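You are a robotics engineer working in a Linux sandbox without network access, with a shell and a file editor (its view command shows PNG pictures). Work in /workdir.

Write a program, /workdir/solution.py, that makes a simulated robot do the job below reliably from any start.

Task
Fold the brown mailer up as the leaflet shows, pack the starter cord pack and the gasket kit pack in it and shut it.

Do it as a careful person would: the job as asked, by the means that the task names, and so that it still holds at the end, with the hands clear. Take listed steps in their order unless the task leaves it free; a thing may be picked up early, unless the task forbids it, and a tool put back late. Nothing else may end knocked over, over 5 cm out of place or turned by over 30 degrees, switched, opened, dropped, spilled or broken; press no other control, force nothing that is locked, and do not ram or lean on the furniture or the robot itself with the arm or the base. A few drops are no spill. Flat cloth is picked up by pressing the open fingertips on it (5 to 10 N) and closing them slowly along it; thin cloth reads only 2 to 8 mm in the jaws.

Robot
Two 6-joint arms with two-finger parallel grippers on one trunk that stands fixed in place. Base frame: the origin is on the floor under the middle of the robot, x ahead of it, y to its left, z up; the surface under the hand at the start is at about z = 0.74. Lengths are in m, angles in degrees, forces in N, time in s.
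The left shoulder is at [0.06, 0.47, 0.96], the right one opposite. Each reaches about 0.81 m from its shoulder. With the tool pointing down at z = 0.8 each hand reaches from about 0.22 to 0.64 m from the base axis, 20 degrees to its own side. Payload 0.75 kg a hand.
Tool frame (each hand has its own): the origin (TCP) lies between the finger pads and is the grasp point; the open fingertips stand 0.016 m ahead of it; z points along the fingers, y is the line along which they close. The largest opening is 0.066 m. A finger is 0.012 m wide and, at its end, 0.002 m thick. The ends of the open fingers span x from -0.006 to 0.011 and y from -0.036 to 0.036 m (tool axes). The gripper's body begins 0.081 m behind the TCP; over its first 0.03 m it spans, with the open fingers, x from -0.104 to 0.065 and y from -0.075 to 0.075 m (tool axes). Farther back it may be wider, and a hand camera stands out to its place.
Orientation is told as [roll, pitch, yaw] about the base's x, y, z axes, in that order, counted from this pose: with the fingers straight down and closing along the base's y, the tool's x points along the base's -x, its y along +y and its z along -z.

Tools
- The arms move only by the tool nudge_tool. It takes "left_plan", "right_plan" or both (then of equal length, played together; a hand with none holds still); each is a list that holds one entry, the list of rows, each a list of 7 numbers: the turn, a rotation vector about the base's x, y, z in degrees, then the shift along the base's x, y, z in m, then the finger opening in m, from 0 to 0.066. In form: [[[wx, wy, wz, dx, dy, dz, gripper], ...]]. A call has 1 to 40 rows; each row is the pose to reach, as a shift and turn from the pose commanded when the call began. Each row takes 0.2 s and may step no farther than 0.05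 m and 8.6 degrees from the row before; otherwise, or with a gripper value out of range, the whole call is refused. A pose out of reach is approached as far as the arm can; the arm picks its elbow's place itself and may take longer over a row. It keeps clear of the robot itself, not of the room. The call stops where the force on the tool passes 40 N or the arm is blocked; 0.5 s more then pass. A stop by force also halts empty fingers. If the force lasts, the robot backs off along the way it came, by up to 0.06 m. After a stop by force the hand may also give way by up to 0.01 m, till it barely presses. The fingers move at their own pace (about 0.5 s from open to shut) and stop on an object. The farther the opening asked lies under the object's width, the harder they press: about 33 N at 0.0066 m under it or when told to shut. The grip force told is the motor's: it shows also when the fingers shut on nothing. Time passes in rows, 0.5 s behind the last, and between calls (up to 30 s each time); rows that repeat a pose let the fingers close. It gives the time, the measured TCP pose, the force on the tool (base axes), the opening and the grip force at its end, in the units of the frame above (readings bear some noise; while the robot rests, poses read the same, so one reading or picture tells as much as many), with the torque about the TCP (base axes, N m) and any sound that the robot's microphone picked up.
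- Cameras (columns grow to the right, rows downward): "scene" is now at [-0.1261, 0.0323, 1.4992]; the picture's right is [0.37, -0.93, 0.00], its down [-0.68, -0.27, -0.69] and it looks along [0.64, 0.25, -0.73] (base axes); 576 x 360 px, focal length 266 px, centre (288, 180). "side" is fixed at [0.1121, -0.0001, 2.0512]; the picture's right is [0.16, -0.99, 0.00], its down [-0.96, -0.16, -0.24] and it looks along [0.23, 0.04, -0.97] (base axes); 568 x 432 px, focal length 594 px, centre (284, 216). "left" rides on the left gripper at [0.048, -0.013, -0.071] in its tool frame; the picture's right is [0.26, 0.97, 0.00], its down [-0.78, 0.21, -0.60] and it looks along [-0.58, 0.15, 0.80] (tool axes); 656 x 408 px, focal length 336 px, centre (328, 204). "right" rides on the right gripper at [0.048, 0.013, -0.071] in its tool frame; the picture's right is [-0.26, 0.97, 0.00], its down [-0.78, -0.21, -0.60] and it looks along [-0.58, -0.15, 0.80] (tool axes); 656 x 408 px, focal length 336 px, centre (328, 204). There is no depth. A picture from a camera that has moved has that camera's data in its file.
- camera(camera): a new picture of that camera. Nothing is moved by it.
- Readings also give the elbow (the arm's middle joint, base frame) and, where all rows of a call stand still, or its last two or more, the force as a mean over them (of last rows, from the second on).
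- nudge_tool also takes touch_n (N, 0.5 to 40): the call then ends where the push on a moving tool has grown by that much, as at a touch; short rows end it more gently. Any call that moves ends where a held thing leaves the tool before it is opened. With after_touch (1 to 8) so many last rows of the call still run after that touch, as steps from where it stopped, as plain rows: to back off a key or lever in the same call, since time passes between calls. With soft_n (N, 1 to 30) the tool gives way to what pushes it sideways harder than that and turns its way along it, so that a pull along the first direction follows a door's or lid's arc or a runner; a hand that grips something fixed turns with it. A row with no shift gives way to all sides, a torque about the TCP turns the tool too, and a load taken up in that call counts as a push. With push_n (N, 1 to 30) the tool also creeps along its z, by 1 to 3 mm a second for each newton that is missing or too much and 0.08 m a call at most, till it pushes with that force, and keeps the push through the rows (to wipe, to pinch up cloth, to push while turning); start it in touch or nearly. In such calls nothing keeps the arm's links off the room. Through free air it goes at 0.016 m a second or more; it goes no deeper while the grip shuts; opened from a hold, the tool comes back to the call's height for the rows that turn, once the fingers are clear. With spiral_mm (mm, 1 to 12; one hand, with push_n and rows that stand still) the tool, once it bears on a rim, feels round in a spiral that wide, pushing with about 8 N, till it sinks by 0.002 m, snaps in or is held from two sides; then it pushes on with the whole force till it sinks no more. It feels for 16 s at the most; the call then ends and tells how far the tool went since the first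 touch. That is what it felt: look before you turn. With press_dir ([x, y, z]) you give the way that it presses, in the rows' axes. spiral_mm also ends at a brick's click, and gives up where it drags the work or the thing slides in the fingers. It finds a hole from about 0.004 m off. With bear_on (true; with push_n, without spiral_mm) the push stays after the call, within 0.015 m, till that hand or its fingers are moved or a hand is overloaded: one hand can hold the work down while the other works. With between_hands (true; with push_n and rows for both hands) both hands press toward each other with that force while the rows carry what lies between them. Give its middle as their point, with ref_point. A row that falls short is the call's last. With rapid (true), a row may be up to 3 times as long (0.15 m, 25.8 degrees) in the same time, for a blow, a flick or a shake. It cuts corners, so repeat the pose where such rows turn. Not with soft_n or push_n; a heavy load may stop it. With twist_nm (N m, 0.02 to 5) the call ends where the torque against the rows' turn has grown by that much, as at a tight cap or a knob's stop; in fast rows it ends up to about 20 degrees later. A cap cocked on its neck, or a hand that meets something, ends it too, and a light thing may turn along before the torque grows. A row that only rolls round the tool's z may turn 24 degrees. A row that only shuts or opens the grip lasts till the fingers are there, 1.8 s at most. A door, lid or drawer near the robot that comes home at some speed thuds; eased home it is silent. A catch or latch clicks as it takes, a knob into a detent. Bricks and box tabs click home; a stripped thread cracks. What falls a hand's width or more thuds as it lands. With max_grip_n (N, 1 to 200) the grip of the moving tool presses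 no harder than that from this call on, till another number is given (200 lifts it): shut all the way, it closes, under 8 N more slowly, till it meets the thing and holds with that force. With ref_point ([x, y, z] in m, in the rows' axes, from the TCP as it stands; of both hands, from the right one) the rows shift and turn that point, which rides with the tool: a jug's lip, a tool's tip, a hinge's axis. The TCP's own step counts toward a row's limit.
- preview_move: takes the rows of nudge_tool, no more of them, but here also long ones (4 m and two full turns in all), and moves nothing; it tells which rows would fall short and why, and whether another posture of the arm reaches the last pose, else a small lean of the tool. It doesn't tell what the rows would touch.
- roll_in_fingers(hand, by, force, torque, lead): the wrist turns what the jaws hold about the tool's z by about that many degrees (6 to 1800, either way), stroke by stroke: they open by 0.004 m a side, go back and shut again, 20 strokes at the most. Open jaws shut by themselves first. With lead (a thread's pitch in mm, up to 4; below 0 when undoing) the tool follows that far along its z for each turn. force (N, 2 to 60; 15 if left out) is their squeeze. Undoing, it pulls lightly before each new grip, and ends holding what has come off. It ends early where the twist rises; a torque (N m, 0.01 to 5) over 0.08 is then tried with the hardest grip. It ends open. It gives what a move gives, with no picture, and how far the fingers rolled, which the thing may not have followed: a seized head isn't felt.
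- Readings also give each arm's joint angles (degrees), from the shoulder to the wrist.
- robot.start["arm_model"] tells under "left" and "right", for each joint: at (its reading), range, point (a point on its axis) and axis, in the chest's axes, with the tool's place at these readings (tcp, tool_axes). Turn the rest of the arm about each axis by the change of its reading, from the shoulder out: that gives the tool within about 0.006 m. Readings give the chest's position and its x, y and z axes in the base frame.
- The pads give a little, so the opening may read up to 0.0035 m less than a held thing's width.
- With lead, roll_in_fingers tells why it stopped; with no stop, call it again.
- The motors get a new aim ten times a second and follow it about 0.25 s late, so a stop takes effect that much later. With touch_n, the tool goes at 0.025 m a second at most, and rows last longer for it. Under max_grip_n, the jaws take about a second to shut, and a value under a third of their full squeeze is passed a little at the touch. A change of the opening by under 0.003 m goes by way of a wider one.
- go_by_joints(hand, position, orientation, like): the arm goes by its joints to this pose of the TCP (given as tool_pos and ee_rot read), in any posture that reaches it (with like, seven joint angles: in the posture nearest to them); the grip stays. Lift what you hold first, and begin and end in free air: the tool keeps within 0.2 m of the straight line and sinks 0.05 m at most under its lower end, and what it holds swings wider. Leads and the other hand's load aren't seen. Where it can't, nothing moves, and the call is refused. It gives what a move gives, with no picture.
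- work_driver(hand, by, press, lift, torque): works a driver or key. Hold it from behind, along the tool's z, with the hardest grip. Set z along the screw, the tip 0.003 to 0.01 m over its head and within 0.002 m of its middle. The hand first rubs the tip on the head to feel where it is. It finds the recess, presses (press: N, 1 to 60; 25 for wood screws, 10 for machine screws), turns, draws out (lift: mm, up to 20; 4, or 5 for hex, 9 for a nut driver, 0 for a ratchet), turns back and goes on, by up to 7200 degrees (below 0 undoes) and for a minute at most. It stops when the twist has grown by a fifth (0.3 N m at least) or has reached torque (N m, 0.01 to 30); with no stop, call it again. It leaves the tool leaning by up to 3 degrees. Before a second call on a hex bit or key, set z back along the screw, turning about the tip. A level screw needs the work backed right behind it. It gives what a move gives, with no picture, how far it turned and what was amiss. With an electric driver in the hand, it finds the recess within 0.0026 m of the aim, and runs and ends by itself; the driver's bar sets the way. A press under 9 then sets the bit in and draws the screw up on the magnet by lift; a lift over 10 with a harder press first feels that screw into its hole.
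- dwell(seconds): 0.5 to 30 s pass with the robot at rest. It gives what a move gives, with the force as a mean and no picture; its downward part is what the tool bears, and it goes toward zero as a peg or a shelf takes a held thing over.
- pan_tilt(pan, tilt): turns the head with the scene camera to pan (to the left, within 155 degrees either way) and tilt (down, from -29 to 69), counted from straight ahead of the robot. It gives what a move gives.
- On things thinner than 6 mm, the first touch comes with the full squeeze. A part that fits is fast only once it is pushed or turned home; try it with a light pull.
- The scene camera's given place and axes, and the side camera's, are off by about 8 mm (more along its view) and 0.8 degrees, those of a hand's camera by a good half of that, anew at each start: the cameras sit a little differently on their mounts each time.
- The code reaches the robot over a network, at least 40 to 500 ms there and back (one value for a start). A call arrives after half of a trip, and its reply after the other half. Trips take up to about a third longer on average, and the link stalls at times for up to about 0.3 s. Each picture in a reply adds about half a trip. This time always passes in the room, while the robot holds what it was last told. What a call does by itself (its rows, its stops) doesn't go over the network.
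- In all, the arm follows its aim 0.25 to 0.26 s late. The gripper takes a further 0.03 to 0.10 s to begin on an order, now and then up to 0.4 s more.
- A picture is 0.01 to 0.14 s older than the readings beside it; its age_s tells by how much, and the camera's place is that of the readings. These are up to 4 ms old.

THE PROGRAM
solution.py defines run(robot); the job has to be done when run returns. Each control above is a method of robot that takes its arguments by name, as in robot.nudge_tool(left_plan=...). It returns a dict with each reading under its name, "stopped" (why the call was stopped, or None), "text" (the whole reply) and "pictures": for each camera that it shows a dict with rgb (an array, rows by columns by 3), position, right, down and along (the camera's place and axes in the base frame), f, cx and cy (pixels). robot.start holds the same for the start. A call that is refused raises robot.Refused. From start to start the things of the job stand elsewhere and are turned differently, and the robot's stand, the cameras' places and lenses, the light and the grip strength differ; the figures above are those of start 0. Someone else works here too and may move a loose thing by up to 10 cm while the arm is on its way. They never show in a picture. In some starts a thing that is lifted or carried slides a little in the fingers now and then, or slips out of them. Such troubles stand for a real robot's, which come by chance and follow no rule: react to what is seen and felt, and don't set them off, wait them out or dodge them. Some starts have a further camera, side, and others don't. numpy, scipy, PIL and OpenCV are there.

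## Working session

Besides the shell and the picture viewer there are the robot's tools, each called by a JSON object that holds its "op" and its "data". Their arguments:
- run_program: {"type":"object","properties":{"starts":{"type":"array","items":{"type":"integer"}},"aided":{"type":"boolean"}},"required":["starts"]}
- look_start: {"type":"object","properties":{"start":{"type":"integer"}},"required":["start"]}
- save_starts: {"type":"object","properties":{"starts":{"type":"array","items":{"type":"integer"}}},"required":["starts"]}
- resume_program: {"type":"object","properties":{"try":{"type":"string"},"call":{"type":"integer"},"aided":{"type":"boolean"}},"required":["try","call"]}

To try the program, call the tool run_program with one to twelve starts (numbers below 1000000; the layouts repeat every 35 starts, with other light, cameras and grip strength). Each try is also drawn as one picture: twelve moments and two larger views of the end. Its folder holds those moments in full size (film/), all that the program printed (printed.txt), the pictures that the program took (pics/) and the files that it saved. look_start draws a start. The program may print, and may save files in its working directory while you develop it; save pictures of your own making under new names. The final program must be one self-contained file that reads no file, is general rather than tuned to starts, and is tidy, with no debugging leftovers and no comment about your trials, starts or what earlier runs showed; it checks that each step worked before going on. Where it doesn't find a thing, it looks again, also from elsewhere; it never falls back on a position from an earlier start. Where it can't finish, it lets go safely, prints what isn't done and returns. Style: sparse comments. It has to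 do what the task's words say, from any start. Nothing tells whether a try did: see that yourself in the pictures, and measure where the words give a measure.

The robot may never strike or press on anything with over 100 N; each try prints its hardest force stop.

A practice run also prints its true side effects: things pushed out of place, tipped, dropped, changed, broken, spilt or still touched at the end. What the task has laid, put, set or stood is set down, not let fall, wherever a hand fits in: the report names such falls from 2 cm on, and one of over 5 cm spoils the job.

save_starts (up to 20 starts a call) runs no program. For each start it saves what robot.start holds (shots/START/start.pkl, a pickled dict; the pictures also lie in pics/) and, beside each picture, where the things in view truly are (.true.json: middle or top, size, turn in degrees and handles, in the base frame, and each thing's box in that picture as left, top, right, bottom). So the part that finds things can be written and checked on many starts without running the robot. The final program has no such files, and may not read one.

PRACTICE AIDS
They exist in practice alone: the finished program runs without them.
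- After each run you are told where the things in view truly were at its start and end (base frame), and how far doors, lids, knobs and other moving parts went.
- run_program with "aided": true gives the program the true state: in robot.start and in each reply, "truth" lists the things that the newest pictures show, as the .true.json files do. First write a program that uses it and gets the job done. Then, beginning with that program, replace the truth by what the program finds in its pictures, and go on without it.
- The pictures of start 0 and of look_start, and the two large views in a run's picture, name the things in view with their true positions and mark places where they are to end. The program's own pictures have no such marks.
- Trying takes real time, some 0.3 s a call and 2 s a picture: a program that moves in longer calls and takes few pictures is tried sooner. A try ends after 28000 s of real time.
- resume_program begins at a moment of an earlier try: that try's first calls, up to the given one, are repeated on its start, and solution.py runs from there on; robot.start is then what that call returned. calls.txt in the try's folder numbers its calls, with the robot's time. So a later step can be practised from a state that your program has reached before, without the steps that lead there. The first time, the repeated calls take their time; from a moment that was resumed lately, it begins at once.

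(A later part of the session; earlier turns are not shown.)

View /tmp/ends.png

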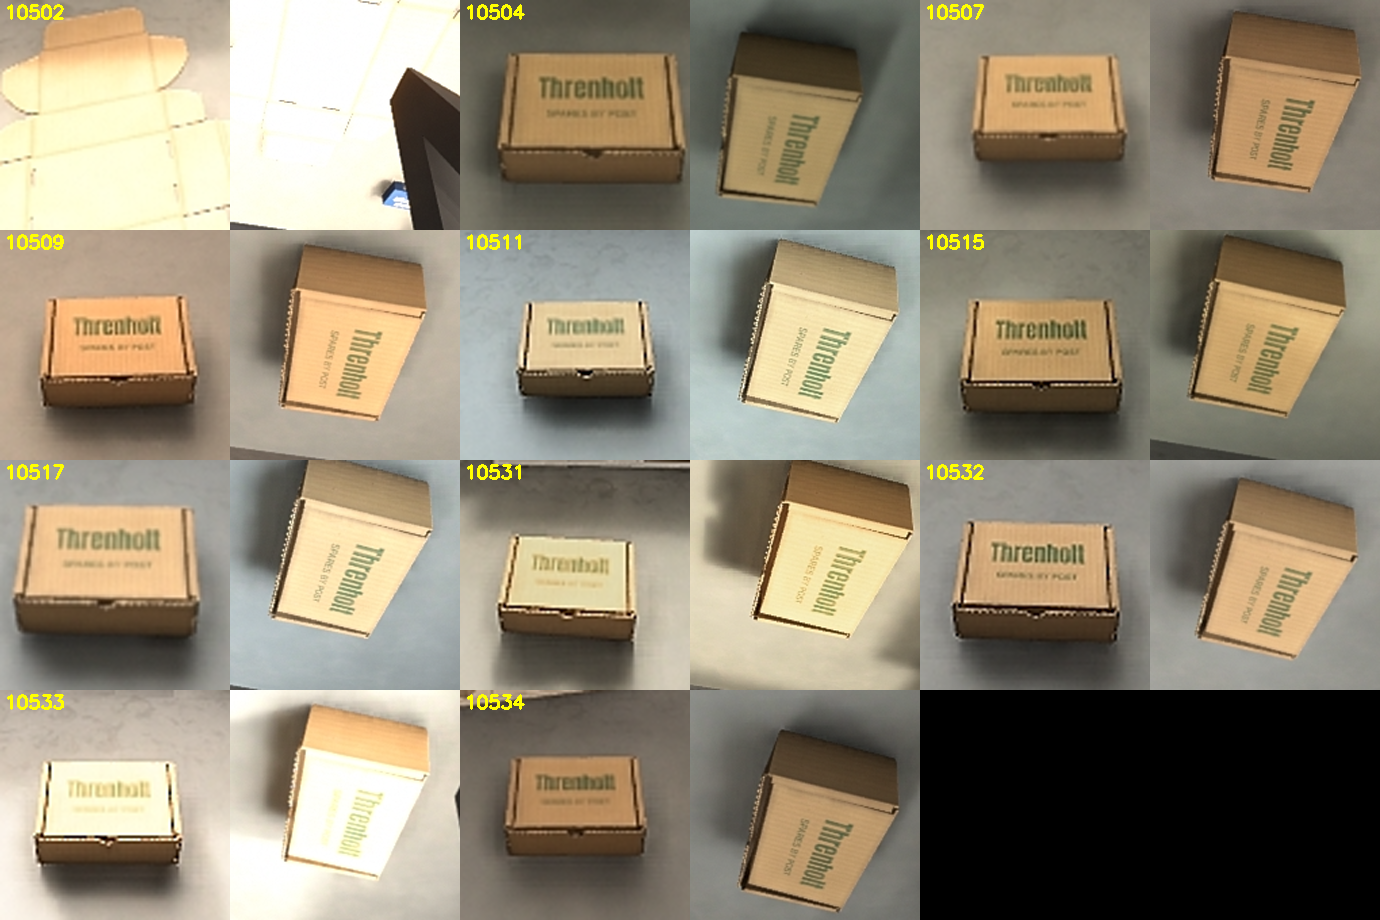

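```bash
cd /workdir/dev; cat see.py
```

```text
from scipy.ndimage import map_coordinates
from scipy.optimize import least_squares

TABLE = 0.74
MID = TABLE + THICK / 2
UP = np.array([0, 0, 1.0])
PLATE = (0.175, 0.84)
PACKS = {1: (0.090, 0.052, 0.019), -1: (0.076, 0.050, 0.018)}
MOUNT = {h: pose([0.048, -0.0128 * s, -0.0712 - 0.0008 * s], Rot.from_matrix(
    [[0.256 * s, -0.7757, -0.5769], [0.9667, 0.2054 * s, 0.1527 * s], [0, -0.5968, 0.8024]]).as_matrix()) for h, s in SIGN.items()}
FINGER = np.array([[16.5, 19.6, -25], [8.2, 2.4, 15.6], [8.2, 0, 15.6], [-1.5, 0, 15.6], [-21.5, 5.5, -40]]) / 1000
FINGER_HULL = np.array([(8.2, 0, 16), (8.2, 2.4, 16), (-1.5, 0, 16), (-1.5, 2.4, 16), (26, 5, -40), (19, 21, -30), (22, 24, -40),
                        (-21.5, 5, -40), (-16, 24, -40), (31, 6, -52), (31, 25, -52), (-26, 6, -52), (-26, 25, -52)]) / 1000


def flat(x, y, yaw, z=MID):
    return pose([x, y, z], rot("z", yaw))


def place(B):
    return np.r_[B[:2, 3], np.degrees(np.arctan2(B[1, 0], B[0, 0]))]


def untwist(T):
    return np.r_[Rot.from_matrix(T[:3, :3]).as_rotvec(), T[:3, 3]]


class Slab:
    """A flat convex piece, with points along its rim and their outward normals."""

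    def __init__(self, corners, thick, spacing):
        self.thick, X, N = thick, [], []
        self.corners = np.vstack([corners + z * thick * UP for z in (-0.5, 0.5)])
        for a, b in zip(corners, np.roll(corners, -1, 0)):
            n = max(1, int(np.linalg.norm(b - a) / spacing))
            X += [a + (k + 0.5) / n * (b - a) for k in range(n)]
            N += [np.cross(unit(b - a), UP)] * n
        self.rim, self.normals = np.array(X), np.array(N)
        hull = cv2.convexHull(corners[:, :2].astype(np.float32))[:, 0]
        sides = [[b[1] - a[1], a[0] - b[0], 0, a[1] * b[0] - a[0] * b[1]] / np.linalg.norm(b - a) for a, b in zip(hull, np.roll(hull, -1, 0))]
        self.planes = np.array(sides + [(0, 0, z, -thick / 2) for z in (1, -1)])

    def outside(self, Y):
        return (Y[..., :2] @ self.planes[:-2, :2].T + self.planes[:-2, 3]).max(-1)


SLABS = {k: Slab(p[3], THICK, 0.005) for k, p in PANELS.items()}
SLABS.update({s: Slab(np.array([(-1, -1, 0), (1, -1, 0), (1, 1, 0), (-1, 1, 0)]) * size / 2, size[2], 0.003) for s, size in PACKS.items()})


def placed(B, angles):
    return {k: B @ F for k, F in fold(angles).items()}


class View:
    def __init__(self, pic, white=None):
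        self.f, self.c = pic["f"], np.array([pic["cx"], pic["cy"]]) - 0.5
        self.pose = pose(pic["position"], Rot.from_matrix(np.column_stack([pic["right"], pic["down"], pic["along"]])).as_matrix())
        rgb = cv2.GaussianBlur(np.asarray(pic["rgb"], np.float32), (0, 0), 0.7)
        self.grey = rgb.mean(2)
        self.hidden = np.zeros(self.grey.shape, np.uint8)
        self.white = self.table_colour(rgb) if white is None else white
        R, G, B = (rgb / self.white).transpose(2, 0, 1)
        glare = np.clip((rgb[..., 0] - 232) / 20, 0, 1)
        self.tint = {"card": np.clip((R - B) / (R + B + 30) / 0.16 + 0.7 * glare, 0, 1),
                     1: np.clip((G - np.maximum(R, B)) / (G + 30) / 0.2, 0, 1), -1: np.clip((B - R) / (B + 30) / 0.35, 0, 1)}
        self.shade = np.log(self.grey + 20) + np.maximum(self.grey - 185, 0) / 120
        self.sharp = {"card": (R - 0.8 * B) / (cv2.blur(R, (15, 15)) + 30) / 0.35,
                      1: (G - R) / (cv2.blur(G, (9, 9)) + 30) / 0.3, -1: (B - R) / (cv2.blur(B, (9, 9)) + 30) / 0.4}

    def table_colour(self, rgb):
        spots = np.mgrid[0.25:0.56:0.01, -0.3:0.55:0.01, TABLE:1].reshape(3, -1).T
        uv = self.pixels(spots)
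        u, v = uv[self.clear(uv)].astype(int).T
        colours = rgb[v, u] / self.grey[v, u, None].clip(1)
        colours = colours[(self.grey[v, u] > 60) & (rgb[v, u, 0] < 240)]
        order = np.argsort(colours[:, 0] - colours[:, 2])
        return np.median(colours[order[len(order) // 10:len(order) // 2]], 0).astype(np.float32)

    def project(self, Y):
        return Y[..., :2] / np.maximum(Y[..., 2:], 1e-3) * self.f + self.c

    def pixels(self, X):
        return self.project(apply(inv(self.pose), X))

    def reach(self, length, X):
        """The pixels that this length makes at X."""
        return float(np.clip(np.ceil(length * self.f / np.linalg.norm(X - self.pose[:3, 3])), 2, 25))

    def paint(self, mask, X):
        cv2.fillConvexPoly(mask, cv2.convexHull(np.clip(self.pixels(X) * 8, -1e5, 1e5).astype(np.int32)), 1, shift=3)

    def clear(self, uv, margin=4, mask=None):
        H, W = self.grey.shape
        ok = (uv[:, 0] > margin) & (uv[:, 0] < W - margin - 1) & (uv[:, 1] > margin) & (uv[:, 1] < H - margin - 1)
        u, v = np.round(uv[ok]).astype(int).T
        ok[ok] = (self.hidden if mask is None else mask)[v, u] == 0
        return ok

    def outline(self, frames, whole=False, every=1, face_only=False):
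        """Points on the slabs' visible edges: places, outward normals across the view, slabs, and whether another slab lies behind."""
        points, planes, origin = [], [], self.pose[:3, 3]
        for i, (k, F) in enumerate(frames.items()):
            slab, eye = SLABS[k], (origin - F[:3, 3]) @ F[:3, :3]
            rim, normals, up = slab.rim[::every], slab.normals[::every], np.sign(eye[2]) * UP
            facing = ((eye - rim) * normals).sum(1, keepdims=True)
            far = rim - np.sign(facing) * slab.thick / 2 * up
            near = far if k in PACKS else rim + THICK / 2 * up
            across = normals * abs(eye[2]) - facing * up
            points.append(np.hstack([apply(F, far), apply(F, near), across @ F[:3, :3].T, np.full((len(rim), 1), i)]))
            P = np.column_stack([slab.planes[:, :3] @ F[:3, :3].T, slab.planes @ [*eye, 1]]).astype(np.float32)
            planes.append(P[np.argsort(slab.planes[:, :3] @ up)])
        points = np.vstack(points)
        points = points[((points[:, :3] - origin) @ self.pose[:3, 2] > 0.03) & (whole | self.clear(self.pixels(points[:, :3])))]
        X, near, N, owners = points[:, :3], points[:, 3:6], points[:, 6:9], points[:, 9].astype(int)
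        N /= np.linalg.norm(N, axis=1, keepdims=True) + 1e-12
        depth = (X - origin) @ self.pose[:3, 2]
        px = depth / self.f
        rays = (X - origin + np.array([-px, np.minimum(2 * px, 0.0015), 2.5 * px, 5 * px])[..., None] * N).astype(np.float32)
        first = np.full(rays.shape[:2], 9.0)
        for i, P in enumerate(planes):
            rate = (P[:, :3] @ rays.reshape(-1, 3).T).reshape(len(P), *first.shape) + 1e-12
            t = -P[:, 3, None, None] / rate
            enter, leave = np.where(rate < 0, t, 0).max(0), np.where(rate > 0, t, 9).min(0)
            first = np.where((enter < leave) & (owners != i), np.minimum(first, enter), first)
        face = np.array([P[-1] for P in planes])[owners]
        under = np.where(first < 9, -first * (rays * face[:, :3]).sum(2) - face[:, 3], 1)
        ok = ((first[0] - 1) * depth > -0.004) & (under[1:].min(0) > -0.001) & (under[3] > 0.003) & ((first[3] - 1) * depth > -0.004)
        inner = (first[1:] < 9).any(0)
        ok &= ~inner | (first[3] < 9)
        return np.where(inner[:, None] | face_only, near, X)[ok], N[ok], owners[ok], inner[ok]

    def silhouette(self, frames, **options):
        X, N, _, inner = self.outline(frames, **options)
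        return X[~inner], N[~inner]

    def contrast(self, colour, moves, X, N, width):
        """For each move of the outline, how much more of the colour lies just inside it than just outside."""
        px = width * self.f / np.median(apply(inv(self.pose), X)[:, 2])
        image = np.pad(np.where(self.hidden, np.nan, cv2.GaussianBlur(self.tint[colour], (0, 0), px / 2)), 1, constant_values=np.nan)
        points, scores = np.array([X - width * N, X + width * N], np.float32)[:, None, ::max(1, len(X) // 120)], []
        for M in np.array_split((inv(self.pose) @ moves).astype(np.float32), len(moves) // 1000 + 1):
            uv = self.project(points @ M[:, :3, :3].transpose(0, 2, 1) + M[:, None, :3, 3]) + 1.5
            inner, outer = image[uv[..., 1].clip(0, len(image) - 1).astype(int), uv[..., 0].clip(0, image.shape[1] - 1).astype(int)]
            scores.append(np.nansum(inner - outer, 1) / inner.shape[1])
        return np.concatenate(scores)

    def edges(self, image, X, N, reach, signed=True):
        """How far along N (pixels) the image falls (or changes) most steeply, how deeply, and the pixels that a metre along N makes."""
        uv = self.pixels(X)
        along = np.cross(N, X - self.pose[:3, 3])
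        d, out = self.pixels(X + 1e-4 * along) - uv, self.pixels(X + 1e-4 * N) - uv
        n = np.column_stack([-d[:, 1], d[:, 0]]) / (np.linalg.norm(d, axis=1)[:, None] + 1e-12)
        gain = (n * out).sum(1) * 1e4
        n *= np.sign(gain)[:, None]
        s = np.arange(-reach - 2, reach + 2.01, 0.5)
        Q = uv[:, None] + s[None, :, None] * n[:, None]
        profile = map_coordinates(image, [Q[..., 1], Q[..., 0]], order=1, mode="nearest")
        fall, s = profile[:, :-4] - profile[:, 4:], s[2:-2]
        fall = np.where(np.reshape(signed, (-1, 1)), fall, np.abs(fall))
        i, j = np.arange(len(X)), (fall * np.exp(-0.5 * (s / reach) ** 2)).argmax(1).clip(2, len(s) - 3)
        w = np.stack([np.maximum(fall[i, j + k] - 0.5 * fall[i, j], 0) for k in range(-2, 3)], 1) + 1e-9
        off = s[j] + 0.5 * (w @ np.arange(-2, 3)) / w.sum(1)
        return off, fall[i, j] * self.clear(uv + off[:, None] * n), np.abs(gain)

    def settle(self, image, X, N, reach, floor, stiff, start=None):
        """Moves the camera so that the outline lies on the image's edges; gives the misses and the information gained."""
        off, height, gain = self.edges(image, X, N, reach)
        ok, W = height > floor, inv(self.pose)
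        g = N[ok] @ W[:3, :3].T * gain[ok, None]
        J = np.hstack([np.cross(apply(W, X[ok]), g), g])
        step = solve(J, off[ok], 0.22 * reach, np.array(stiff), 0 if start is None else untwist(inv(start) @ self.pose))
        self.pose = self.pose @ inv(twist(step))
        miss = off[ok] - J @ step
        return miss, J.T @ (J / (1 + (miss[:, None] / (0.22 * reach)) ** 2))


def solve(J, off, scale, stiff, rest):
    """A robust least-squares step, with springs that draw it toward `rest`."""
    step = np.zeros(J.shape[1])
    for _ in range(5):
        w = 1 / (1 + ((off - J @ step) / scale) ** 2)
        step = np.linalg.solve(J.T @ (J * w[:, None]) + np.diag(stiff), J.T @ (w * off) + stiff * rest)
    return step


def find_mount(hand, views, gap):
    """The hand camera's true place in the tool frame, from the outline of the open fingers."""
    X, D = [], []
    for s in (1, -1):
        V = (FINGER + [0, gap / 2, 0]) * [1, s, 1]
        for a, b, n in ((0, 1, 24), (2, 3, 8), (3, 4, 24)):
            X.append(V[a] + ((np.arange(n) + 0.5) / n)[:, None] * (V[b] - V[a]))
            D.append(np.tile(s * unit(V[b] - V[a]), (n, 1)))
    X, D, tries = np.vstack(X), np.vstack(D), []
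    view, dark = copy.copy(views[0]), -np.mean([v.grey for v in views], 0)
    view.hidden = np.zeros_like(view.hidden)
    for d in [np.zeros(3)] + [0.007 * s * e for e in np.eye(3) for s in (1, -1)]:
        view.pose = MOUNT[hand] @ pose(d, np.eye(3))
        for reach in (40, 40, 25, 12, 6, 3):
            N = np.cross(X - view.pose[:3, 3], D)
            miss, _ = view.settle(dark, X, N / np.linalg.norm(N, axis=1, keepdims=True), reach, 12, [2e4] * 3 + [3e4] * 3, MOUNT[hand])
        tries.append(((np.abs(miss) < 1).sum() / len(X), view.pose))
    return max(tries, key=lambda t: t[0])[1]


def grid(*ranges):
    return np.stack(np.meshgrid(*(np.arange(-n, n + 1) * step for n, step in ranges)), -1).reshape(-1, len(ranges))


def seek(views, colour, frames, centre, far, turn, step):
    """The slide and turn about the centre that best lays the slabs on that colour, and its score."""
    swing = 6 if colour == "card" else 1500 * step
    steps = grid(*[(round(far / step), step)] * 2, (round(turn / swing), swing))
    moves = np.tile(np.eye(4), (len(steps), 1, 1))
    moves[:, :3, :3] = Rot.from_euler("z", steps[:, 2:], degrees=True).as_matrix()
    moves[:, :2, 3] = centre[:2] + steps[:, :2] - moves[:, :2, :2] @ centre[:2]
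    outlines = [(v, *v.silhouette(frames, whole=True)) for v in views]
    score = sum(v.contrast(colour, moves, X, N, step) for v, X, N in outlines if len(X) > 10) + np.zeros(len(moves))
    return moves[score.argmax()], score.max()


def register(view, frames, swing=0):
    """Finds the camera's pose from the flat mailer's outline; gives the information on it, or None where the outline doesn't fit."""
    X, N = view.silhouette(frames, whole=True)
    if swing and len(X) > 20:
        turns = np.array([view.pose @ pose([0, 0, 0], R) @ inv(view.pose) for R in Rot.from_rotvec(grid(*[(swing // 2, 2)] * 3), degrees=True).as_matrix()])
        view.pose = inv(turns[view.contrast("card", turns, X, N, 0.012).argmax()]) @ view.pose
    start, fits = view.pose, [(0.6, view.pose, None)]
    # in glare the card loses its colour, but its face outshines the table
    for image, floor, glare in ((view.sharp["card"], 0.15, False), (view.shade, 0.025, True)):
        view.pose = start
        for reach in (20, 20, 12, 12) * bool(swing) + (8, 6, 4, 3):
            X, N = view.silhouette(frames, face_only=glare)
            if len(X) < 40:
                break
            miss, info = view.settle(image, X, N, reach, floor, [1e3] * 3 + [1e4] * 3)
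        else:
            fits.append(((np.abs(miss) < 1.5).sum() / len(X) - 0.12 * glare, view.pose, info))
    _, view.pose, info = max(fits, key=lambda fit: fit[0])
    return info
```

```bash
cd /workdir/dev; cat job.py
```

```text
from contextlib import suppress
from functools import partial

NAME = {1: "left", -1: "right"}
SIDE = {1: "L", -1: "R"}
FLAP = {s: tuple(k + SIDE[s] for k in ("outer", "top", "inner")) for s in SIDE}
WALL = {1: "back", -1: "front"}
HOME = np.array([0.395, 0.0, 0.0])
# heading, tilt and roll of the hand, the camera's distance and the wrist's branch, for the calibration pictures
SIGHTS = [(-25, 20, -40, 0.26, 0), (0, 25, 80, 0.27, 0), (105, 30, 110, 0.3, 0), (55, 10, -30, 0.24, 0), (-5, 70, -130, 0.3, 0),
          (75, 50, -160, 0.3, 1), (-35, 55, -90, 0.26, 1), (-20, 70, -170, 0.3, 1)]
LOOKOUTS = REST + np.array([[0] * 6, [-18, 0, 0, 0, 0, 0], [0, -14, 4, 0, 12, 0]])
OWN_SIDE = np.array([18, -20, 100, 0, 112, 18.0])
GRASP = pose([0, 0, 0], rot("y", 10) @ DOWN) @ pose([-0.003, 0, -0.0145], np.eye(3))
SPOT = {s: flat(0.0065 - 0.0015 * s, 0.031 * s, 180, size[2] / 2 + 0.002) for s, size in PACKS.items()}


def cos(a):
    return np.cos(np.radians(a))


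def sin(a):
    return np.sin(np.radians(a))


def leaning(way, tilt, camera):
    """Fingers tilted along this way and closing in that plane, with the hand's camera to the given side."""
    d = unit([way[0], way[1], 0])
    R = tool(d * sin(tilt) - UP * cos(tilt), -d * cos(tilt) - UP * sin(tilt))
    return R if R[:, 0] @ camera > 0 else R @ rot("z", 180)


def tip_at(p, R, gap=0.0, finger=0):
    return pose(np.asarray(p) - R @ [0.0033, finger * (gap / 2 + 0.001), 0.0156], R)


def back_off(T, d):
    return shift(T, -d * T[:3, 2])


def ear_of(e, s):
    return WALL[e][0] + "ear" + SIDE[s]


class Bench:
    """What is known of the mailer and the packs, and the hands' moves among them."""

    def __init__(self, rig):
        self.rig, self.arms = rig, {s: rig.arms[h] for s, h in NAME.items()}
        self.B, self.angles, self.views = None, dict.fromkeys(HINGES, 0.0), []
        self.packs, self.holding, self.carried, self.laid = {}, {}, None, set()

    def point(self, x, y, z):
        return apply(self.B, np.array([x, y, z - 1.5]) / 1000)

    def way(self, x, y):
        return self.B[:3, :3] @ unit([x, y, 0])

    def on(self, panel, x, y, z=0, **angles):
        return apply(self.B @ fold({**self.angles, **angles})[panel], np.array([x, y, z]) / 1000)

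    def tip(self, s, finger=0):
        return apply(self.arms[s].at, [0.0033, finger * (self.arms[s].gap / 2 + 0.001), 0.0156])

    def near(self, goal, far, turn):
        off = place(self.B) - goal
        return np.hypot(*off[:2]) < far and abs(off[2]) < turn

    def go(self, s, poses, grip=None, **options):
        if self.rig.move(**{NAME[s]: poses}, grip=None if grip is None else {NAME[s]: grip}, **options):
            raise Failed(f"the {NAME[s]} hand was stopped")

    def both(self, poses, grip=None, **options):
        if self.rig.move(**{h: poses(s) for s, h in NAME.items()}, grip=None if grip is None else dict.fromkeys(HANDS, grip), **options):
            raise Failed("the hands were stopped")

    def room(self, s, without):
        """The obstacles for a hand, without the given pack."""
        centres, radii = spheres(self.arms[-s], self.arms[-s].q, self.arms[-s].grip)
        packs = [[*apply(P, [x, 0, -0.015]), 0.034] for k, P in self.packs.items() if k != without for x in (-0.025, 0.025)]
        return Room({} if self.B is None else placed(self.B, self.angles), np.vstack([np.column_stack([centres[0], radii]), *packs]))

    def fly(self, s, T, grip=None, load=None, flip=False):
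        """Takes a hand through free air to a pose or a posture."""
        arm, room = self.arms[s], self.room(s, self.carried)
        self.let_go(s)
        if T.ndim == 2 and not arm.reaches(T, flip):
            raise Failed(f"the {arm.name} hand can't reach {np.round(T[:3, 3], 2)}")
        way = room.route(arm, arm.joints_for(T, flip) if T.ndim == 2 else T, max(arm.grip, grip or 0), load)
        if min(q[4] * np.sign(arm.q[4]) for q in way + [arm.q]) < 15:
            for q in way:
                self.rig.jump(arm.name, q)
            way = way[-1:]
        self.go(s, [arm.true(q) for q in way], grip, by_joints=True, step=0.045, turn=8)

    def observe(self, *creases, thorough=False):
        """Measures the mailer anew; the given creases may have gone anywhere."""
        scene, *views = self.rig.look("scene", *(h for s, h in NAME.items() if s not in self.holding))
        fit = follow(views + [scene] * (self.rig.scene is not None), self.B, self.angles, creases, thorough)
        if fit.share < 0.53:
            raise Failed("the mailer doesn't look as expected")
        self.B, self.angles, self.views = fit.B, fit.angles, fit.views
        if self.rig.scene is None and register(scene, placed(self.B, self.angles), 4) is not None:
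            self.rig.scene = scene.pose
            self.views.append(self.rig.locate(scene))

    def spot(self, s, anywhere=False):
        """Measures a pack anew in the newest views; tells whether it was seen."""
        guess, far = (flat(0.42, 0.25 * s, 0, TABLE + 0.01), 0.32) if anywhere else (self.packs[s], 0.13)
        P = find_pack(self.views, s, guess, placed(self.B, self.angles), far)
        if P is not None:
            self.packs[s] = P
        return P is not None

    def search(self, s):
        for posture in (REST, OWN_SIDE, *LOOKOUTS[1:]):
            with suppress(Failed):
                self.rest(-s)
                self.rest(s, posture=posture)
                self.observe()
                if s in self.packs and self.spot(s) or self.spot(s, anywhere=True):
                    return
        raise Failed("a pack is nowhere in sight")

    def confirm(self):
        """Makes sure, just before a touch, that the mailer is still where it was."""
        before = place(self.B)
        self.observe()
        if not self.near(before, 0.008, 3):
            raise Failed("the mailer has been moved")

    def review(self, *creases, thorough=False):
        """Looks at the mailer with the free hands out of the way, then if need be with both, then from elsewhere."""
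        for again, posture in enumerate((REST, *LOOKOUTS)):
            try:
                self.rest(*(s for s in NAME if again or s not in self.holding), posture=posture)
                return self.observe(*creases, thorough=thorough or again > 0)
            except Failed:
                continue
        raise Failed("the mailer can't be made out")

    def let_go(self, s):
        if s in self.holding:
            T = self.holding.pop(s)
            self.go(s, [shift(T, 0.006 * UP), back_off(T, 0.09)], step=0.02)

    def rest(self, *sides, posture=REST):
        for s in sides:
            if np.abs(self.arms[s].q - posture).max() > 4 or self.arms[s].grip < OPEN:
                self.fly(s, posture)
                self.go(s, self.arms[s].aim, OPEN)

    def hold(self, s, p, R):
        """Pins the mailer to the table with the shut fingers."""
        T = tip_at(p, R)
        self.fly(s, shift(T, 0.04 * UP), 0)
        self.confirm()
        self.go(s, shift(T, 0.01 * UP), step=0.015)
        self.go(s, [T, self.arms[s].pressing(T, -14 * UP)], step=0.005, hold=1)
        self.holding[s] = T

    def eased(self, s, p, R):
        """R, rolled as far as the wrist needs with the hand's camera toward the lid."""
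        roll = (self.arms[s].joints_for(tip_at(p, R))[5] - 90) % 360 - 270
        return R @ rot("z", -s * max(0, -163 - roll))

    def find_blank(self):
        """Finds the flat mailer roughly, if need be from elsewhere; gives the views."""
        guess = flat(0.36, 0.08, 0)
        for pan, posture, enough in zip((0, 14, -14, 0), (*LOOKOUTS, REST), (0.3, 0.3, 0.3, 0.12)):
            self.rest(1, -1, posture=posture)
            self.rig.head(pan, 34)
            views = self.rig.look("scene", *HANDS)
            for chosen in (views[:1], views[1:]):
                move, score = seek(chosen, "card", placed(guess, {}), guess[:3, 3], 0.24, 66, 0.016)
                self.st(1, f"blank {score:.2f}") if self.B is not None else print("blank", score, place(move @ guess))
                if score > enough:
                    self.B = move @ guess
                    return views
        raise Failed("no flat mailer in sight")

    def tour(self, s):
        """Views of the flat mailer from many postures of one arm."""
        arm, (x, y, z), views = self.arms[s], self.point(50, 0, 0), []
        for heading, tilt, roll, far, flip in SIGHTS:
            R = rot("z", s * (heading - 90)) @ rot("y", -tilt) @ DOWN @ rot("z", s * roll)
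            T = pose([x, s * max(s * y + 0.04, -0.1), z] - R @ apply(arm.mount, far * unit([0, -0.25, 1])), R)
            if arm.reaches(T, flip):
                self.fly(s, T, flip=flip)
                views += self.rig.look(arm.name)
        self.rest(s)
        return views

    def calibrated(self, views):
        """Calibrates the arms and their cameras on views of the flat mailer; tells whether enough of them agree."""
        for arm in self.arms.values():
            arm.mount = find_mount(arm.name, [v for v in views if v.camera == arm.name], arm.gap)
        for swing in (12, 0):
            fits = [(v, register(self.rig.locate(v), placed(self.B, {}), swing)) for v in views]
            sights = [(v.camera, v.postures[v.camera][0], inv(v.pose) @ self.B, info) for v, info in fits if info is not None]
            blank, misses = calibrate(self.rig.arms, sights, place(self.B))
            self.B = flat(*blank)
        for arm in self.arms.values():
            arm.aim = arm.at
        self.st(1, f"calibrated {len(sights)}/{len(views)} {np.round(np.sort(misses)[len(misses) // 2::4], 1)}")
        return all(sum(sight[0] == h and miss < 8 for sight, miss in zip(sights, misses)) >= 5 for h in HANDS)

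    def survey(self):
        for _ in range(3):
            scene, *views = self.find_blank()
            first = follow([scene], self.B, self.angles).B
            views += self.tour(1) + self.tour(-1)
            moved, turned = apart(first, follow(self.rig.look("scene"), first, self.angles).B)
            self.st(1, f"moved {moved:.4f} {turned:.2f}")
            if moved < 0.005 and turned < 1.5 and self.calibrated(views):
                return
        raise Failed("too few clear views of the mailer")


class Job(Bench):
    def lift(self, s, edge, d, length, camera, force):
        """Raises a flat flap: a fingertip pushes on its edge and carries it up by friction."""
        arm, R = self.arms[s], leaning(d, 8, camera)
        f = -np.sign(R[:, 1] @ d)

        def T(p, push=0, down=0):
            return arm.pressing(tip_at(p, R, OPEN, f), push * d - down * UP)

        edge = np.r_[edge[:2], TABLE + 0.0003]
        out = edge - 0.008 * d
        self.fly(s, T(out + 0.05 * UP), OPEN)
        self.go(s, T(out + 0.008 * UP), step=0.015)
        self.go(s, [T(out), T(out, 0, 3), T(edge, 3, 3.5), T(edge, force + 1, 4)], step=0.004)
        self.st(s, "pushed", f)
        p = self.tip(s, f)
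        arc = [T(p + length * ((1 - cos(t)) * d + sin(t) * UP), force * cos(t) + 0.5 * sin(t), 5 * sin(t) - 0.5 * cos(t)) for t in range(0, 56, 4)]
        self.go(s, [T(p, force, 1)] + arc, step=0.004)
        self.st(s, "lifted", f)
        self.go(s, [shift(arm.at, 0.02 * UP - 0.015 * d), shift(arm.at, 0.03 * UP - 0.04 * d)], step=0.015)

    def drag(self, goal):
        """Slides the flat mailer to the goal under a fingertip of each hand."""
        start = place(self.B)
        end = goal + [0, 0, 5 * np.clip((goal[2] - start[2]) / 20, -1, 1)]

        def touch(s, spot, f, z):
            R = rot("z", f[2] - (start[2] + goal[2]) / 2) @ leaning([0.5, -s], 18, [-1, 0, 0])
            return tip_at(apply(flat(*f), np.array([spot[0], spot[1] * s, z - 1.5]) / 1000), R)

        def margin(s, spot):
            poses = np.array([touch(s, spot, f, 0) for f in (start, end)])
            wrists = np.linalg.norm(poses[:, :3, 3] - HAND * poses[:, :3, 2] - shoulder(NAME[s]), axis=1)
            return min(poses[:, 0, 3].min() - 0.29, 0.54 - poses[:, 0, 3].max(), 0.58 - wrists.max(), wrists.min() - 0.25, 0)

        def T(s, f, z, force=0):
            return self.arms[s].pressing(touch(s, spots[s], f, z), -force * UP)

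        choices = [(10, 85), (10, 135), (10, 200), (40, 135), (40, 205), (85, 85), (85, 125), (140, 75), (180, 110), (-30, 205)]
        spots = {s: max(choices, key=partial(margin, s)) for s in NAME}
        self.rest(1, -1)
        for s in NAME:
            self.fly(s, T(s, start, 50), 0)
        self.confirm()
        self.both(lambda s: T(s, start, 15))
        self.both(lambda s: [T(s, start, 3), T(s, start, 3, 5)], step=0.005)
        self.both(lambda s: [T(s, start + (end - start) * t, 3, 5) for t in np.linspace(0, 1, 7)[1:]], step=0.01, turn=5)
        self.both(lambda s: [T(s, end, 3), T(s, end, 60)])
        self.B = flat(*goal)

    def wall(self, e, s, start, goal):
        """Raises the back (e = 1) or front wall by the ear on side s, while taking the mailer from the start to the goal."""
        wall, ear, arm = WALL[e], ear_of(e, s), self.arms[s]

        def handle(B, t, bend=None):
            R = tool([-e * sin(38), -s * cos(38), 0], [0, 0, e * s])
            bend = np.interp(t, [0, 30, 60, 90, 120, 150], [steep, 38, 22, 0, -18, -27]) if bend is None else bend
            return B @ fold({wall: t, ear: bend})[ear] @ pose(np.array([96 * e, 129 * s, 0]) / 1000, R)

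        def under(y, z):
            return tip_at(self.point(88 * e, y * s, z), H[:3, :3], OPEN, -e * s)

        def at(t):
            return flat(*(start + (goal - start) * np.clip((t - first - 20) / max(120 - first, 20), 0, 1)))

        first = self.angles[wall] if self.angles[wall] > 15 else 0
        # a flatter ear leaves the wrist more room to roll
        steep = next((b for b in (50, 47) if abs(arm.joints_for(handle(self.B, 0, b))[5]) < 166), 44)
        if first:
            H = handle(self.B, first, max(self.angles[ear], np.interp(first, [15, 60], [35, -10])))
            self.fly(s, back_off(H, 0.06), 0.05)
            self.confirm()
            self.go(s, H, step=0.015)
        else:
            if -s not in self.holding:
                self.hold(-s, self.point(30 * e, -35 * s, 3), leaning(self.way(0.2 + 0.1 * e, s), 20 + 5 * e, self.way(-1, 0)))
                self.observe()
            if self.angles[ear] < 14:
                self.lift(s, self.point(82 * e, 141.5 * s, 0), self.way(0, -s), 0.0515, self.way(-1, 0), 7)
                self.angles[ear] = 23
                self.observe(ear)
                if self.angles[ear] < 8:
                    raise Failed("the ear stayed flat")
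            H = handle(self.B, 0)
            self.fly(s, under(170, 50), OPEN)
            self.go(s, [under(155, 7), under(132, 6), shift(H, e * s * H[:3, 1] * 0.031)], step=0.01)
        self.go(s, [H], [0], step=0.006, hold=3)
        self.st(s, "gripped")
        if arm.gap < 0.001:
            raise Failed("the fingers missed the ear")
        self.rest(-s)
        self.go(s, [handle(at(t), t) for t in [first, *np.arange(152, first, -8)[::-1]]], step=0.01, turn=6)
< truncated lines 312-395 >
....001) / cos(tilt))
        return self.arms[s].pressing(tip_at(p, R, gap, np.sign(R[:, 1] @ d)), force * across), gap

    def flap(self, s):
        return np.array([self.angles[k] for k in FLAP[s]])

    def side(self, s, clicks):
        """Stands an outer wall up and rolls its inner wall over the ears."""
        T = partial(self.on_flap, s)

        def begin(depth, gap=0.0):
            first = T(self.flap(s), depth, gap=gap, off=0.018)[0]
            self.fly(s, shift(first, 0.03 * UP), gap)
            self.go(s, first, step=0.015)
            return self.flap(s)

        def through(steps, **options):
            self.go(s, *zip(*steps), step=0.007, **options)
            self.st(s, "through", s)

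        def expect(*angles):
            self.angles.update(zip(FLAP[s], angles))

        self.hold_inside(-s)
        for force in (6, 7, 8):
            if self.flap(s).sum() < 10:
                self.lift(s, self.point(0, 223.4 * s, 0), self.way(0, -s), 0.064, self.way(1, 0), force)
                expect(0, 2, 14)
                self.observe(FLAP[s][0])
        if self.flap(s).sum() < 10:
            raise Failed("the side stayed flat")
        if self.flap(s)[0] < 35:
            now = begin(0.012)
            through(T(np.maximum(now, a), 0.012) for a in [now, (5, 5, 22), (16, 8, 22), (30, 10, 23), (45, 11, 24), (60, 12, 26), (75, 13, 27), (90, 13, 28)])
            through([T((70, 8, 22), 0.012), T((50, 3, 16), 0.012), T((45, 3, 16), 0.012, off=0.02)])
            expect(42, 3, 16)
            self.review(FLAP[s][0])
        if self.flap(s)[1] < 30:
            # the upper of the two close creases yields only to a push right next to them
            now = begin(0.048)
            up, over = np.array([90, now[1] + 5, now[2] + 6]), np.array([90, 72, now[2] + 6])
            through([T(a, 0.048) for a in np.linspace(now, up, 5)] + [T(a, 0.048, force=7) for a in np.linspace(up, over, 7)[1:]], hold=5)
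            back = np.array([52, 35, now[2]])
            through([T(a, 0.048) for a in np.linspace(over, back, 4)[1:]] + [T(back, 0.048, off=0.025)])
            expect(48, 21, now[2])
            self.review(FLAP[s][0])
        if self.flap(s).sum() < 235:
            now = begin(0.014, OPEN)
            up = np.array([90, now[1] + 10, now[2] + 4])
            through(T(a, 0.014, gap=OPEN) for a in np.linspace(now, up, 5))
            rolls = np.linspace(up[1] + up[2], max(143, up[1] + up[2]), 7)[1:]
            tops = np.minimum(np.interp(rolls, [60, 110, 143], [42, 82, 93]), rolls - up[2])
            depths, tilts = np.interp(rolls, [80, 143], [0.014, 0.01]), np.interp(rolls, [80, 100, 143], [24, 22, 8])
            steps = [T((90, t, r - t), depth, tilt, OPEN if r < 80 else None) for r, t, depth, tilt in zip(rolls, tops, depths, tilts)]
        else:
            steps = [(shift(self.astride_side(s, 3, z, 0.055), 0.012 * self.way(0, s)), 0.055) for z in (85, 24)]
            self.fly(s, *steps[0])
        poses, gaps = zip(*steps, (self.astride_side(s, 3, 18, 0.032), 0.032), (self.astride_side(s, -3, 11, 0.026), 0.026))
        self.rig.move(**{NAME[s]: poses}, grip={NAME[s]: gaps}, step=0.006, hold=2)
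        self.st(s, "down", -s)
        self.pinch(s, clicks)

    def astride_side(self, s, tilt, z, gap=0.01):
        p, d = self.point(-10, 94.5 * s, z), self.way(0, -s)
        R = self.eased(s, p, rot(self.way(0, -1), 16) @ leaning(d, tilt, self.way(1, 0)))
        return tip_at(p, R, gap, -np.sign(R[:, 1] @ d))

    def pinch(self, s, clicks):
        """Squeezes the double wall, rocking it so that the tabs ride over the base, and pushes them home till so many clicks are heard."""
        h, arm, rig, T = NAME[s], self.arms[s], self.rig, partial(self.astride_side, s)
        for _ in range(7):
            z = (self.tip(s, -s)[2] - TABLE) * 1000
            if z > 36:
                raise Failed("the side didn't roll over")
            rig.move(**{h: [T(-3, z, 0.022), T(0, z, 0.016), T(4, z), T(0, z)]}, grip={h: 0}, step=0.003, turn=1.5, hold=1, max_grip_n=200)
            self.st(s, "squeezed", -s)
            if arm.gap > 0.025:
                raise Failed("the side has jammed")
            if rig.clicks < clicks and z < 14:
                rig.move(**{h: T(0, z)}, grip={h: 0.014}, hold=2)
                rig.move(**{h: T(0, 24)}, step=0.005)
            elif rig.clicks < clicks:
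                rig.move(**{h: T(0, z - 1)}, grip={h: 0}, hold=5, max_grip_n=8)
                rig.move(**{h: T(0, z - 13)}, step=0.004, hold=5)
                for _ in range(4):
                    if rig.clicks < clicks:
                        rig.wait(3)
                self.st(s, "pushed", -s)
            if rig.clicks >= clicks:
                self.angles.update({**dict(zip(FLAP[s], (90, 80, 99))), ear_of(1, s): 90, ear_of(-1, s): 90})
                break
        self.go(s, T(0, z), 0.035, hold=3, max_grip_n=200)
        self.go(s, back_off(T(0, z), 0.08))
        self.st(s, "off", -s)

    def roomiest(self, s, poses, gap):
        """Of these poses at a pack, the one that leaves the hand room and little to roll, and that room."""
        arm, room, rated = self.arms[s], self.room(s, s), []
        for T in poses:
            if arm.reaches(T, False):
                q = arm.joints_for(T, False)
                free = room.clearance(*spheres(arm, q, gap))[0]
                rated.append((abs(q[5] + 120) - 2e4 * min(free, 0.002), free, T))
        if not rated:
            raise Failed("a pack is out of reach")
        return min(rated, key=lambda r: r[0])[:0:-1]

    def in_mailer(self, s):
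        return SLABS["base"].outside(apply(inv(self.B), self.packs[s][:3, 3])) < 0

    def draw_out(self, s):
        """Draws a pack away from the mailer's walls under the shut fingertips."""
        p = self.packs[s][:3, 3]
        d = ((self.B @ SPOT[s])[:3, 3] - p) * [1, 1, 0] if self.in_mailer(s) else 0.07 * self.way(0, s)
        top = p + 0.01 * unit(d) + PACKS[s][2] / 2 * UP
        T, _ = self.roomiest(s, [tip_at(top, leaning(-d, tilt, UP) @ rot("z", a)) for tilt in (5, 20) for a in range(0, 360, 30)], 0)
        self.fly(s, shift(T, 0.07 * UP), 0)
        self.go(s, [shift(T, 0.008 * UP), T] + [self.arms[s].pressing(shift(T, k * d), -5 * UP) for k in (0, 1)], step=0.008)
        self.go(s, [shift(T, d), shift(T, d + 0.07 * UP)], step=0.02)
        self.packs[s] = shift(self.packs[s], d)

    def pick(self, s):
        """Grips the pack of side s, and gives the hand's pose."""
        for _ in range(5):
            before, gap = self.packs[s], PACKS[s][1] + 0.011 if self.in_mailer(s) else OPEN
            T, free = self.roomiest(s, [before @ flat(0, 0, a, 0) @ GRASP for a in (0, 180)], gap)
            self.st(s, f"room {free:.3f}")
            if free < -0.014:
                self.draw_out(s)
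                self.search(s)
                continue
            self.fly(s, shift(T, 0.06 * UP), gap)
            self.observe()
            if not self.spot(s):
                self.search(s)
            elif np.linalg.norm((before - self.packs[s])[:3, 3]) < 0.015:
                break
        else:
            raise Failed("the pack isn't where it was")
        T = min((self.packs[s] @ flat(0, 0, a, 0) @ GRASP for a in (0, 180)), key=lambda other: apart(other, T)[1])
        self.go(s, [shift(T, 0.04 * UP), T], step=0.012)
        self.go(s, T, 0, hold=3)
        self.st(s, "gripped")
        if abs(self.arms[s].gap - PACKS[s][1]) > 0.007:
            raise Failed("the fingers missed the pack")
        self.packs[s], self.carried = T @ inv(GRASP), s
        return T

    def set_down(self, s, P, rise, grasp=GRASP):
        self.go(s, P @ grasp, step=0.012, hold=1)
        self.st(s, "down")
        self.go(s, P @ grasp, PACKS[s][1] + 0.007, hold=2)
        self.packs[s], self.carried = P, None
        self.go(s, shift(P @ grasp, rise * UP), step=0.02)

    def put_back(self, s):
        arm, above = self.arms[s], shift(self.packs[s] @ GRASP, 0.02 * UP)
        if arm.at[2, 3] > above[2, 3] + 0.01 or self.in_mailer(s):
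            self.go(s, shift(arm.aim, max(0, TABLE + 0.11 - arm.aim[2, 3]) * UP))
            self.fly(s, shift(above, 0.07 * UP), load=0.055)
        else:
            self.fly(s, above)
        self.set_down(s, self.packs[s], 0.06)

    def park(self, s, x, y):
        """Moves a pack out of the way, just clear of the table."""
        self.go(s, shift(self.pick(s), 0.014 * UP), step=0.01)
        goal = flat(x, y, 180, self.packs[s][2, 3])
        self.go(s, shift(goal @ GRASP, 0.014 * UP), by_joints=True)
        self.set_down(s, goal, 0.05)

    def pack(self, s):
        """Carries the pack of side s low to that side of the mailer, lifts it over the wall and sets it down."""
        arm, T = self.arms[s], self.pick(s)
        inside, before = self.in_mailer(s), place(self.B)
        self.go(s, shift(T, 0.02 * UP), step=0.01)
        for _ in range(0 if inside else 3):
            before, beside = place(self.B), shift(self.B @ SPOT[s] @ GRASP, 0.135 * self.way(0, s) + 0.018 * UP)
            if (arm.at - self.B)[:3, 3] @ self.way(0, s) > 0.14:
                self.fly(s, beside)
            else:
                self.go(s, shift(arm.aim, 0.07 * UP))
                self.fly(s, beside, load=0.055)
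            self.observe()
            if self.near(before, 0.02, 8):
                break
        P, share, _ = (arm.at @ inv(GRASP), 1, 0) if inside else fit_pack(self.views, s, arm.at @ inv(GRASP), placed(self.B, self.angles), HELD)
        slid, turned = apart(P, arm.at @ inv(GRASP))
        self.st(s, f"held {share:.2f} {slid:.4f} {turned:.1f}")
        if arm.gap < 0.04 or share < 0.6 or slid > 0.014 or turned > 12:
            raise Failed("the pack has slipped")
        grasp = inv(P) @ arm.at
        above = shift(self.B @ SPOT[s] @ grasp, (0.018 if inside else 0.075) * UP)
        self.go(s, [shift(arm.aim, (above - arm.aim)[2, 3] * UP), above], step=0.02)
        self.set_down(s, self.B @ SPOT[s], 0.08, grasp)
        self.laid.add(s)

    def crease_tuck(self, s=1):
        """Bends the tuck flap over by a twist of the wrist, bearing down so that the mailer stays put."""

        def T(t):
            R = tool([-cos(60), -s * sin(60), 0], [0, 0, s])
            return self.B @ fold({**self.angles, "lid": -0.1 * t, "tuck": t})["tuck"] @ pose(np.array([266, 52 * s, 0]) / 1000, R)

        self.fly(s, back_off(T(0), 0.06), 0.045)
        self.confirm()
        self.go(s, T(0), step=0.015)
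        self.go(s, T(0), 0, hold=3)
        self.st(s, "gripped")
        self.go(s, [self.arms[s].pressing(T(t), -6 * UP) for t in np.linspace(0, 108, 15)[1:]])
        self.st(s, "twisted")
        self.rig.wait(4)
        self.go(s, [T(t) for t in np.linspace(108, 60, 5)[1:]])
        self.go(s, T(60), 0.03, hold=2)
        self.go(s, back_off(T(60), 0.06))
        self.st(s, "off")
        self.angles["tuck"] = 58

    def by_wing(self, s, lid, wing, yaw, push=0, down=0):
        gap = 0.002 + 0.02 * np.tan(np.radians(max(wing - yaw, 0)))
        p = self.on("wing" + SIDE[s], 178, 118 * s, -2.2, lid=lid, **{"wing" + SIDE[s]: wing})
        d = self.way(sin(yaw), -s * cos(yaw))
        R = tool(d * sin(72) - UP * cos(72), np.cross(UP, d))
        T = tip_at(p, R, gap, s)
        return self.arms[s].pressing(T, push * self.way(0, -s) - down * UP) if push or down else T

    def astride(self, lid, tuck=None, off=0):
        """The left hand's pose and opening with one fingertip on the lid and the other on the tuck flap, or level ahead of it."""
        P = self.on("lid", 193.3, 15, -1.5, lid=lid)
        Q = P - OPEN * self.way(1, 0) if tuck is None else self.on("tuck", 265.3, 15, -1.5, lid=lid, tuck=tuck)
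        y = unit(P - Q)
        R = tool(np.cross(y, self.way(0, -1)) * cos(22) + self.way(0, -1) * sin(22), y)
        return back_off(pose((P + Q) / 2 - R @ [-0.0015, 0, 0.0156], R), off), min(OPEN, np.linalg.norm(P - Q))

    def wings(self):
        """Leads both wings down into the mailer; the right hand keeps its hold."""
        T, lid, first = self.by_wing, self.angles["lid"], {s: self.angles["wing" + SIDE[s]] for s in NAME}

        def folding(s, t):
            wing = first[s] + (82 - first[s]) * t
            return T(s, lid * (1 - t), wing, wing)

        for s in NAME:
            self.fly(s, back_off(folding(s, 0), 0.05), 0.04, flip=True)
        self.confirm()
        self.both(lambda s: folding(s, 0), step=0.015)
        self.both(lambda s: folding(s, 0), 0, hold=3)
        self.st(1, "gripped"), self.st(-1, "gripped")
        self.both(lambda s: [folding(s, t) for t in np.linspace(0, 1, 9)[1:]])
        self.both(lambda s: [T(s, 0, 88, 82, 3), T(s, 0, 94, 82, 6)], step=0.003, hold=2, max_grip_n=10)
        self.st(1, "pushed"), self.st(-1, "pushed")
        self.both(lambda s: [T(s, t, 94, 82, 6, 2) for t in np.linspace(0, 44, 13)[1:]], step=0.005, hold=1)
        self.both(lambda s: T(s, 44, 87, 82.5 - 4.5 * s, 0, 2), step=0.004, hold=2)
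        self.st(1, "eased"), self.st(-1, "eased")
        self.leave_wing(1, 78)
        self.B = self.B @ flat(0.004, 0, 0, 0)
        self.angles.update(back=89, lid=38, wingL=87, wingR=87)
        self.rest(1)
        self.observe("lid")
        if not 28 < self.angles["lid"] < 50:
            raise Failed("the wings didn't go in")

    def leave_wing(self, s, yaw):
        T = self.by_wing(s, 44, 87, yaw)
        self.go(s, T, 0.026, hold=3, max_grip_n=200)
        self.go(s, shift(T, -0.05 * self.way(sin(yaw), -s * cos(yaw))), step=0.015)
        self.st(s, "left wing")

    def shut(self):
        """Leads the wings and then the tuck flap into the mailer, and presses the lid home."""

        def through(*steps):
            self.go(1, *zip(*[self.astride(*x) for x in steps]), step=0.005, turn=4, hold=1)
            self.st(1, f"astride{steps[-1]}")

        held = self.angles["lid"] < 30
        if held:
            self.wings()
        self.rest(1)
        lid, tuck = self.angles["lid"], self.angles["tuck"]
        if lid < 66:
            self.fly(1, self.astride(lid, tuck, 0.04)[0], OPEN)
            self.confirm()
            through((lid, tuck, 0.008), (lid, tuck + 4))
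            if held:
                self.leave_wing(-1, 87)
                self.rest(-1)
            turning = [(min(lid + more, 52), max(tuck, t)) for more, t in ((4, 70), (8, 80), (10, 92), (12, 103))]
            through(*turning, (60, 103), (66, 103), (70, 101))
        else:
            self.fly(1, self.astride(lid, off=0.04)[0], OPEN)
            self.confirm()
        through((max(lid, 72),))
        through(*[(t,) for t in (80, 88, 94, 98) if t > lid])
        self.rig.wait(10)
        through((88,), (75,))
        self.go(1, shift(self.arms[1].aim, 0.05 * UP))
        self.B = self.B @ flat(-0.002, 0, 0, 0)
        self.angles.update(back=89.5, lid=92, tuck=86, wingL=89, wingR=89)
```

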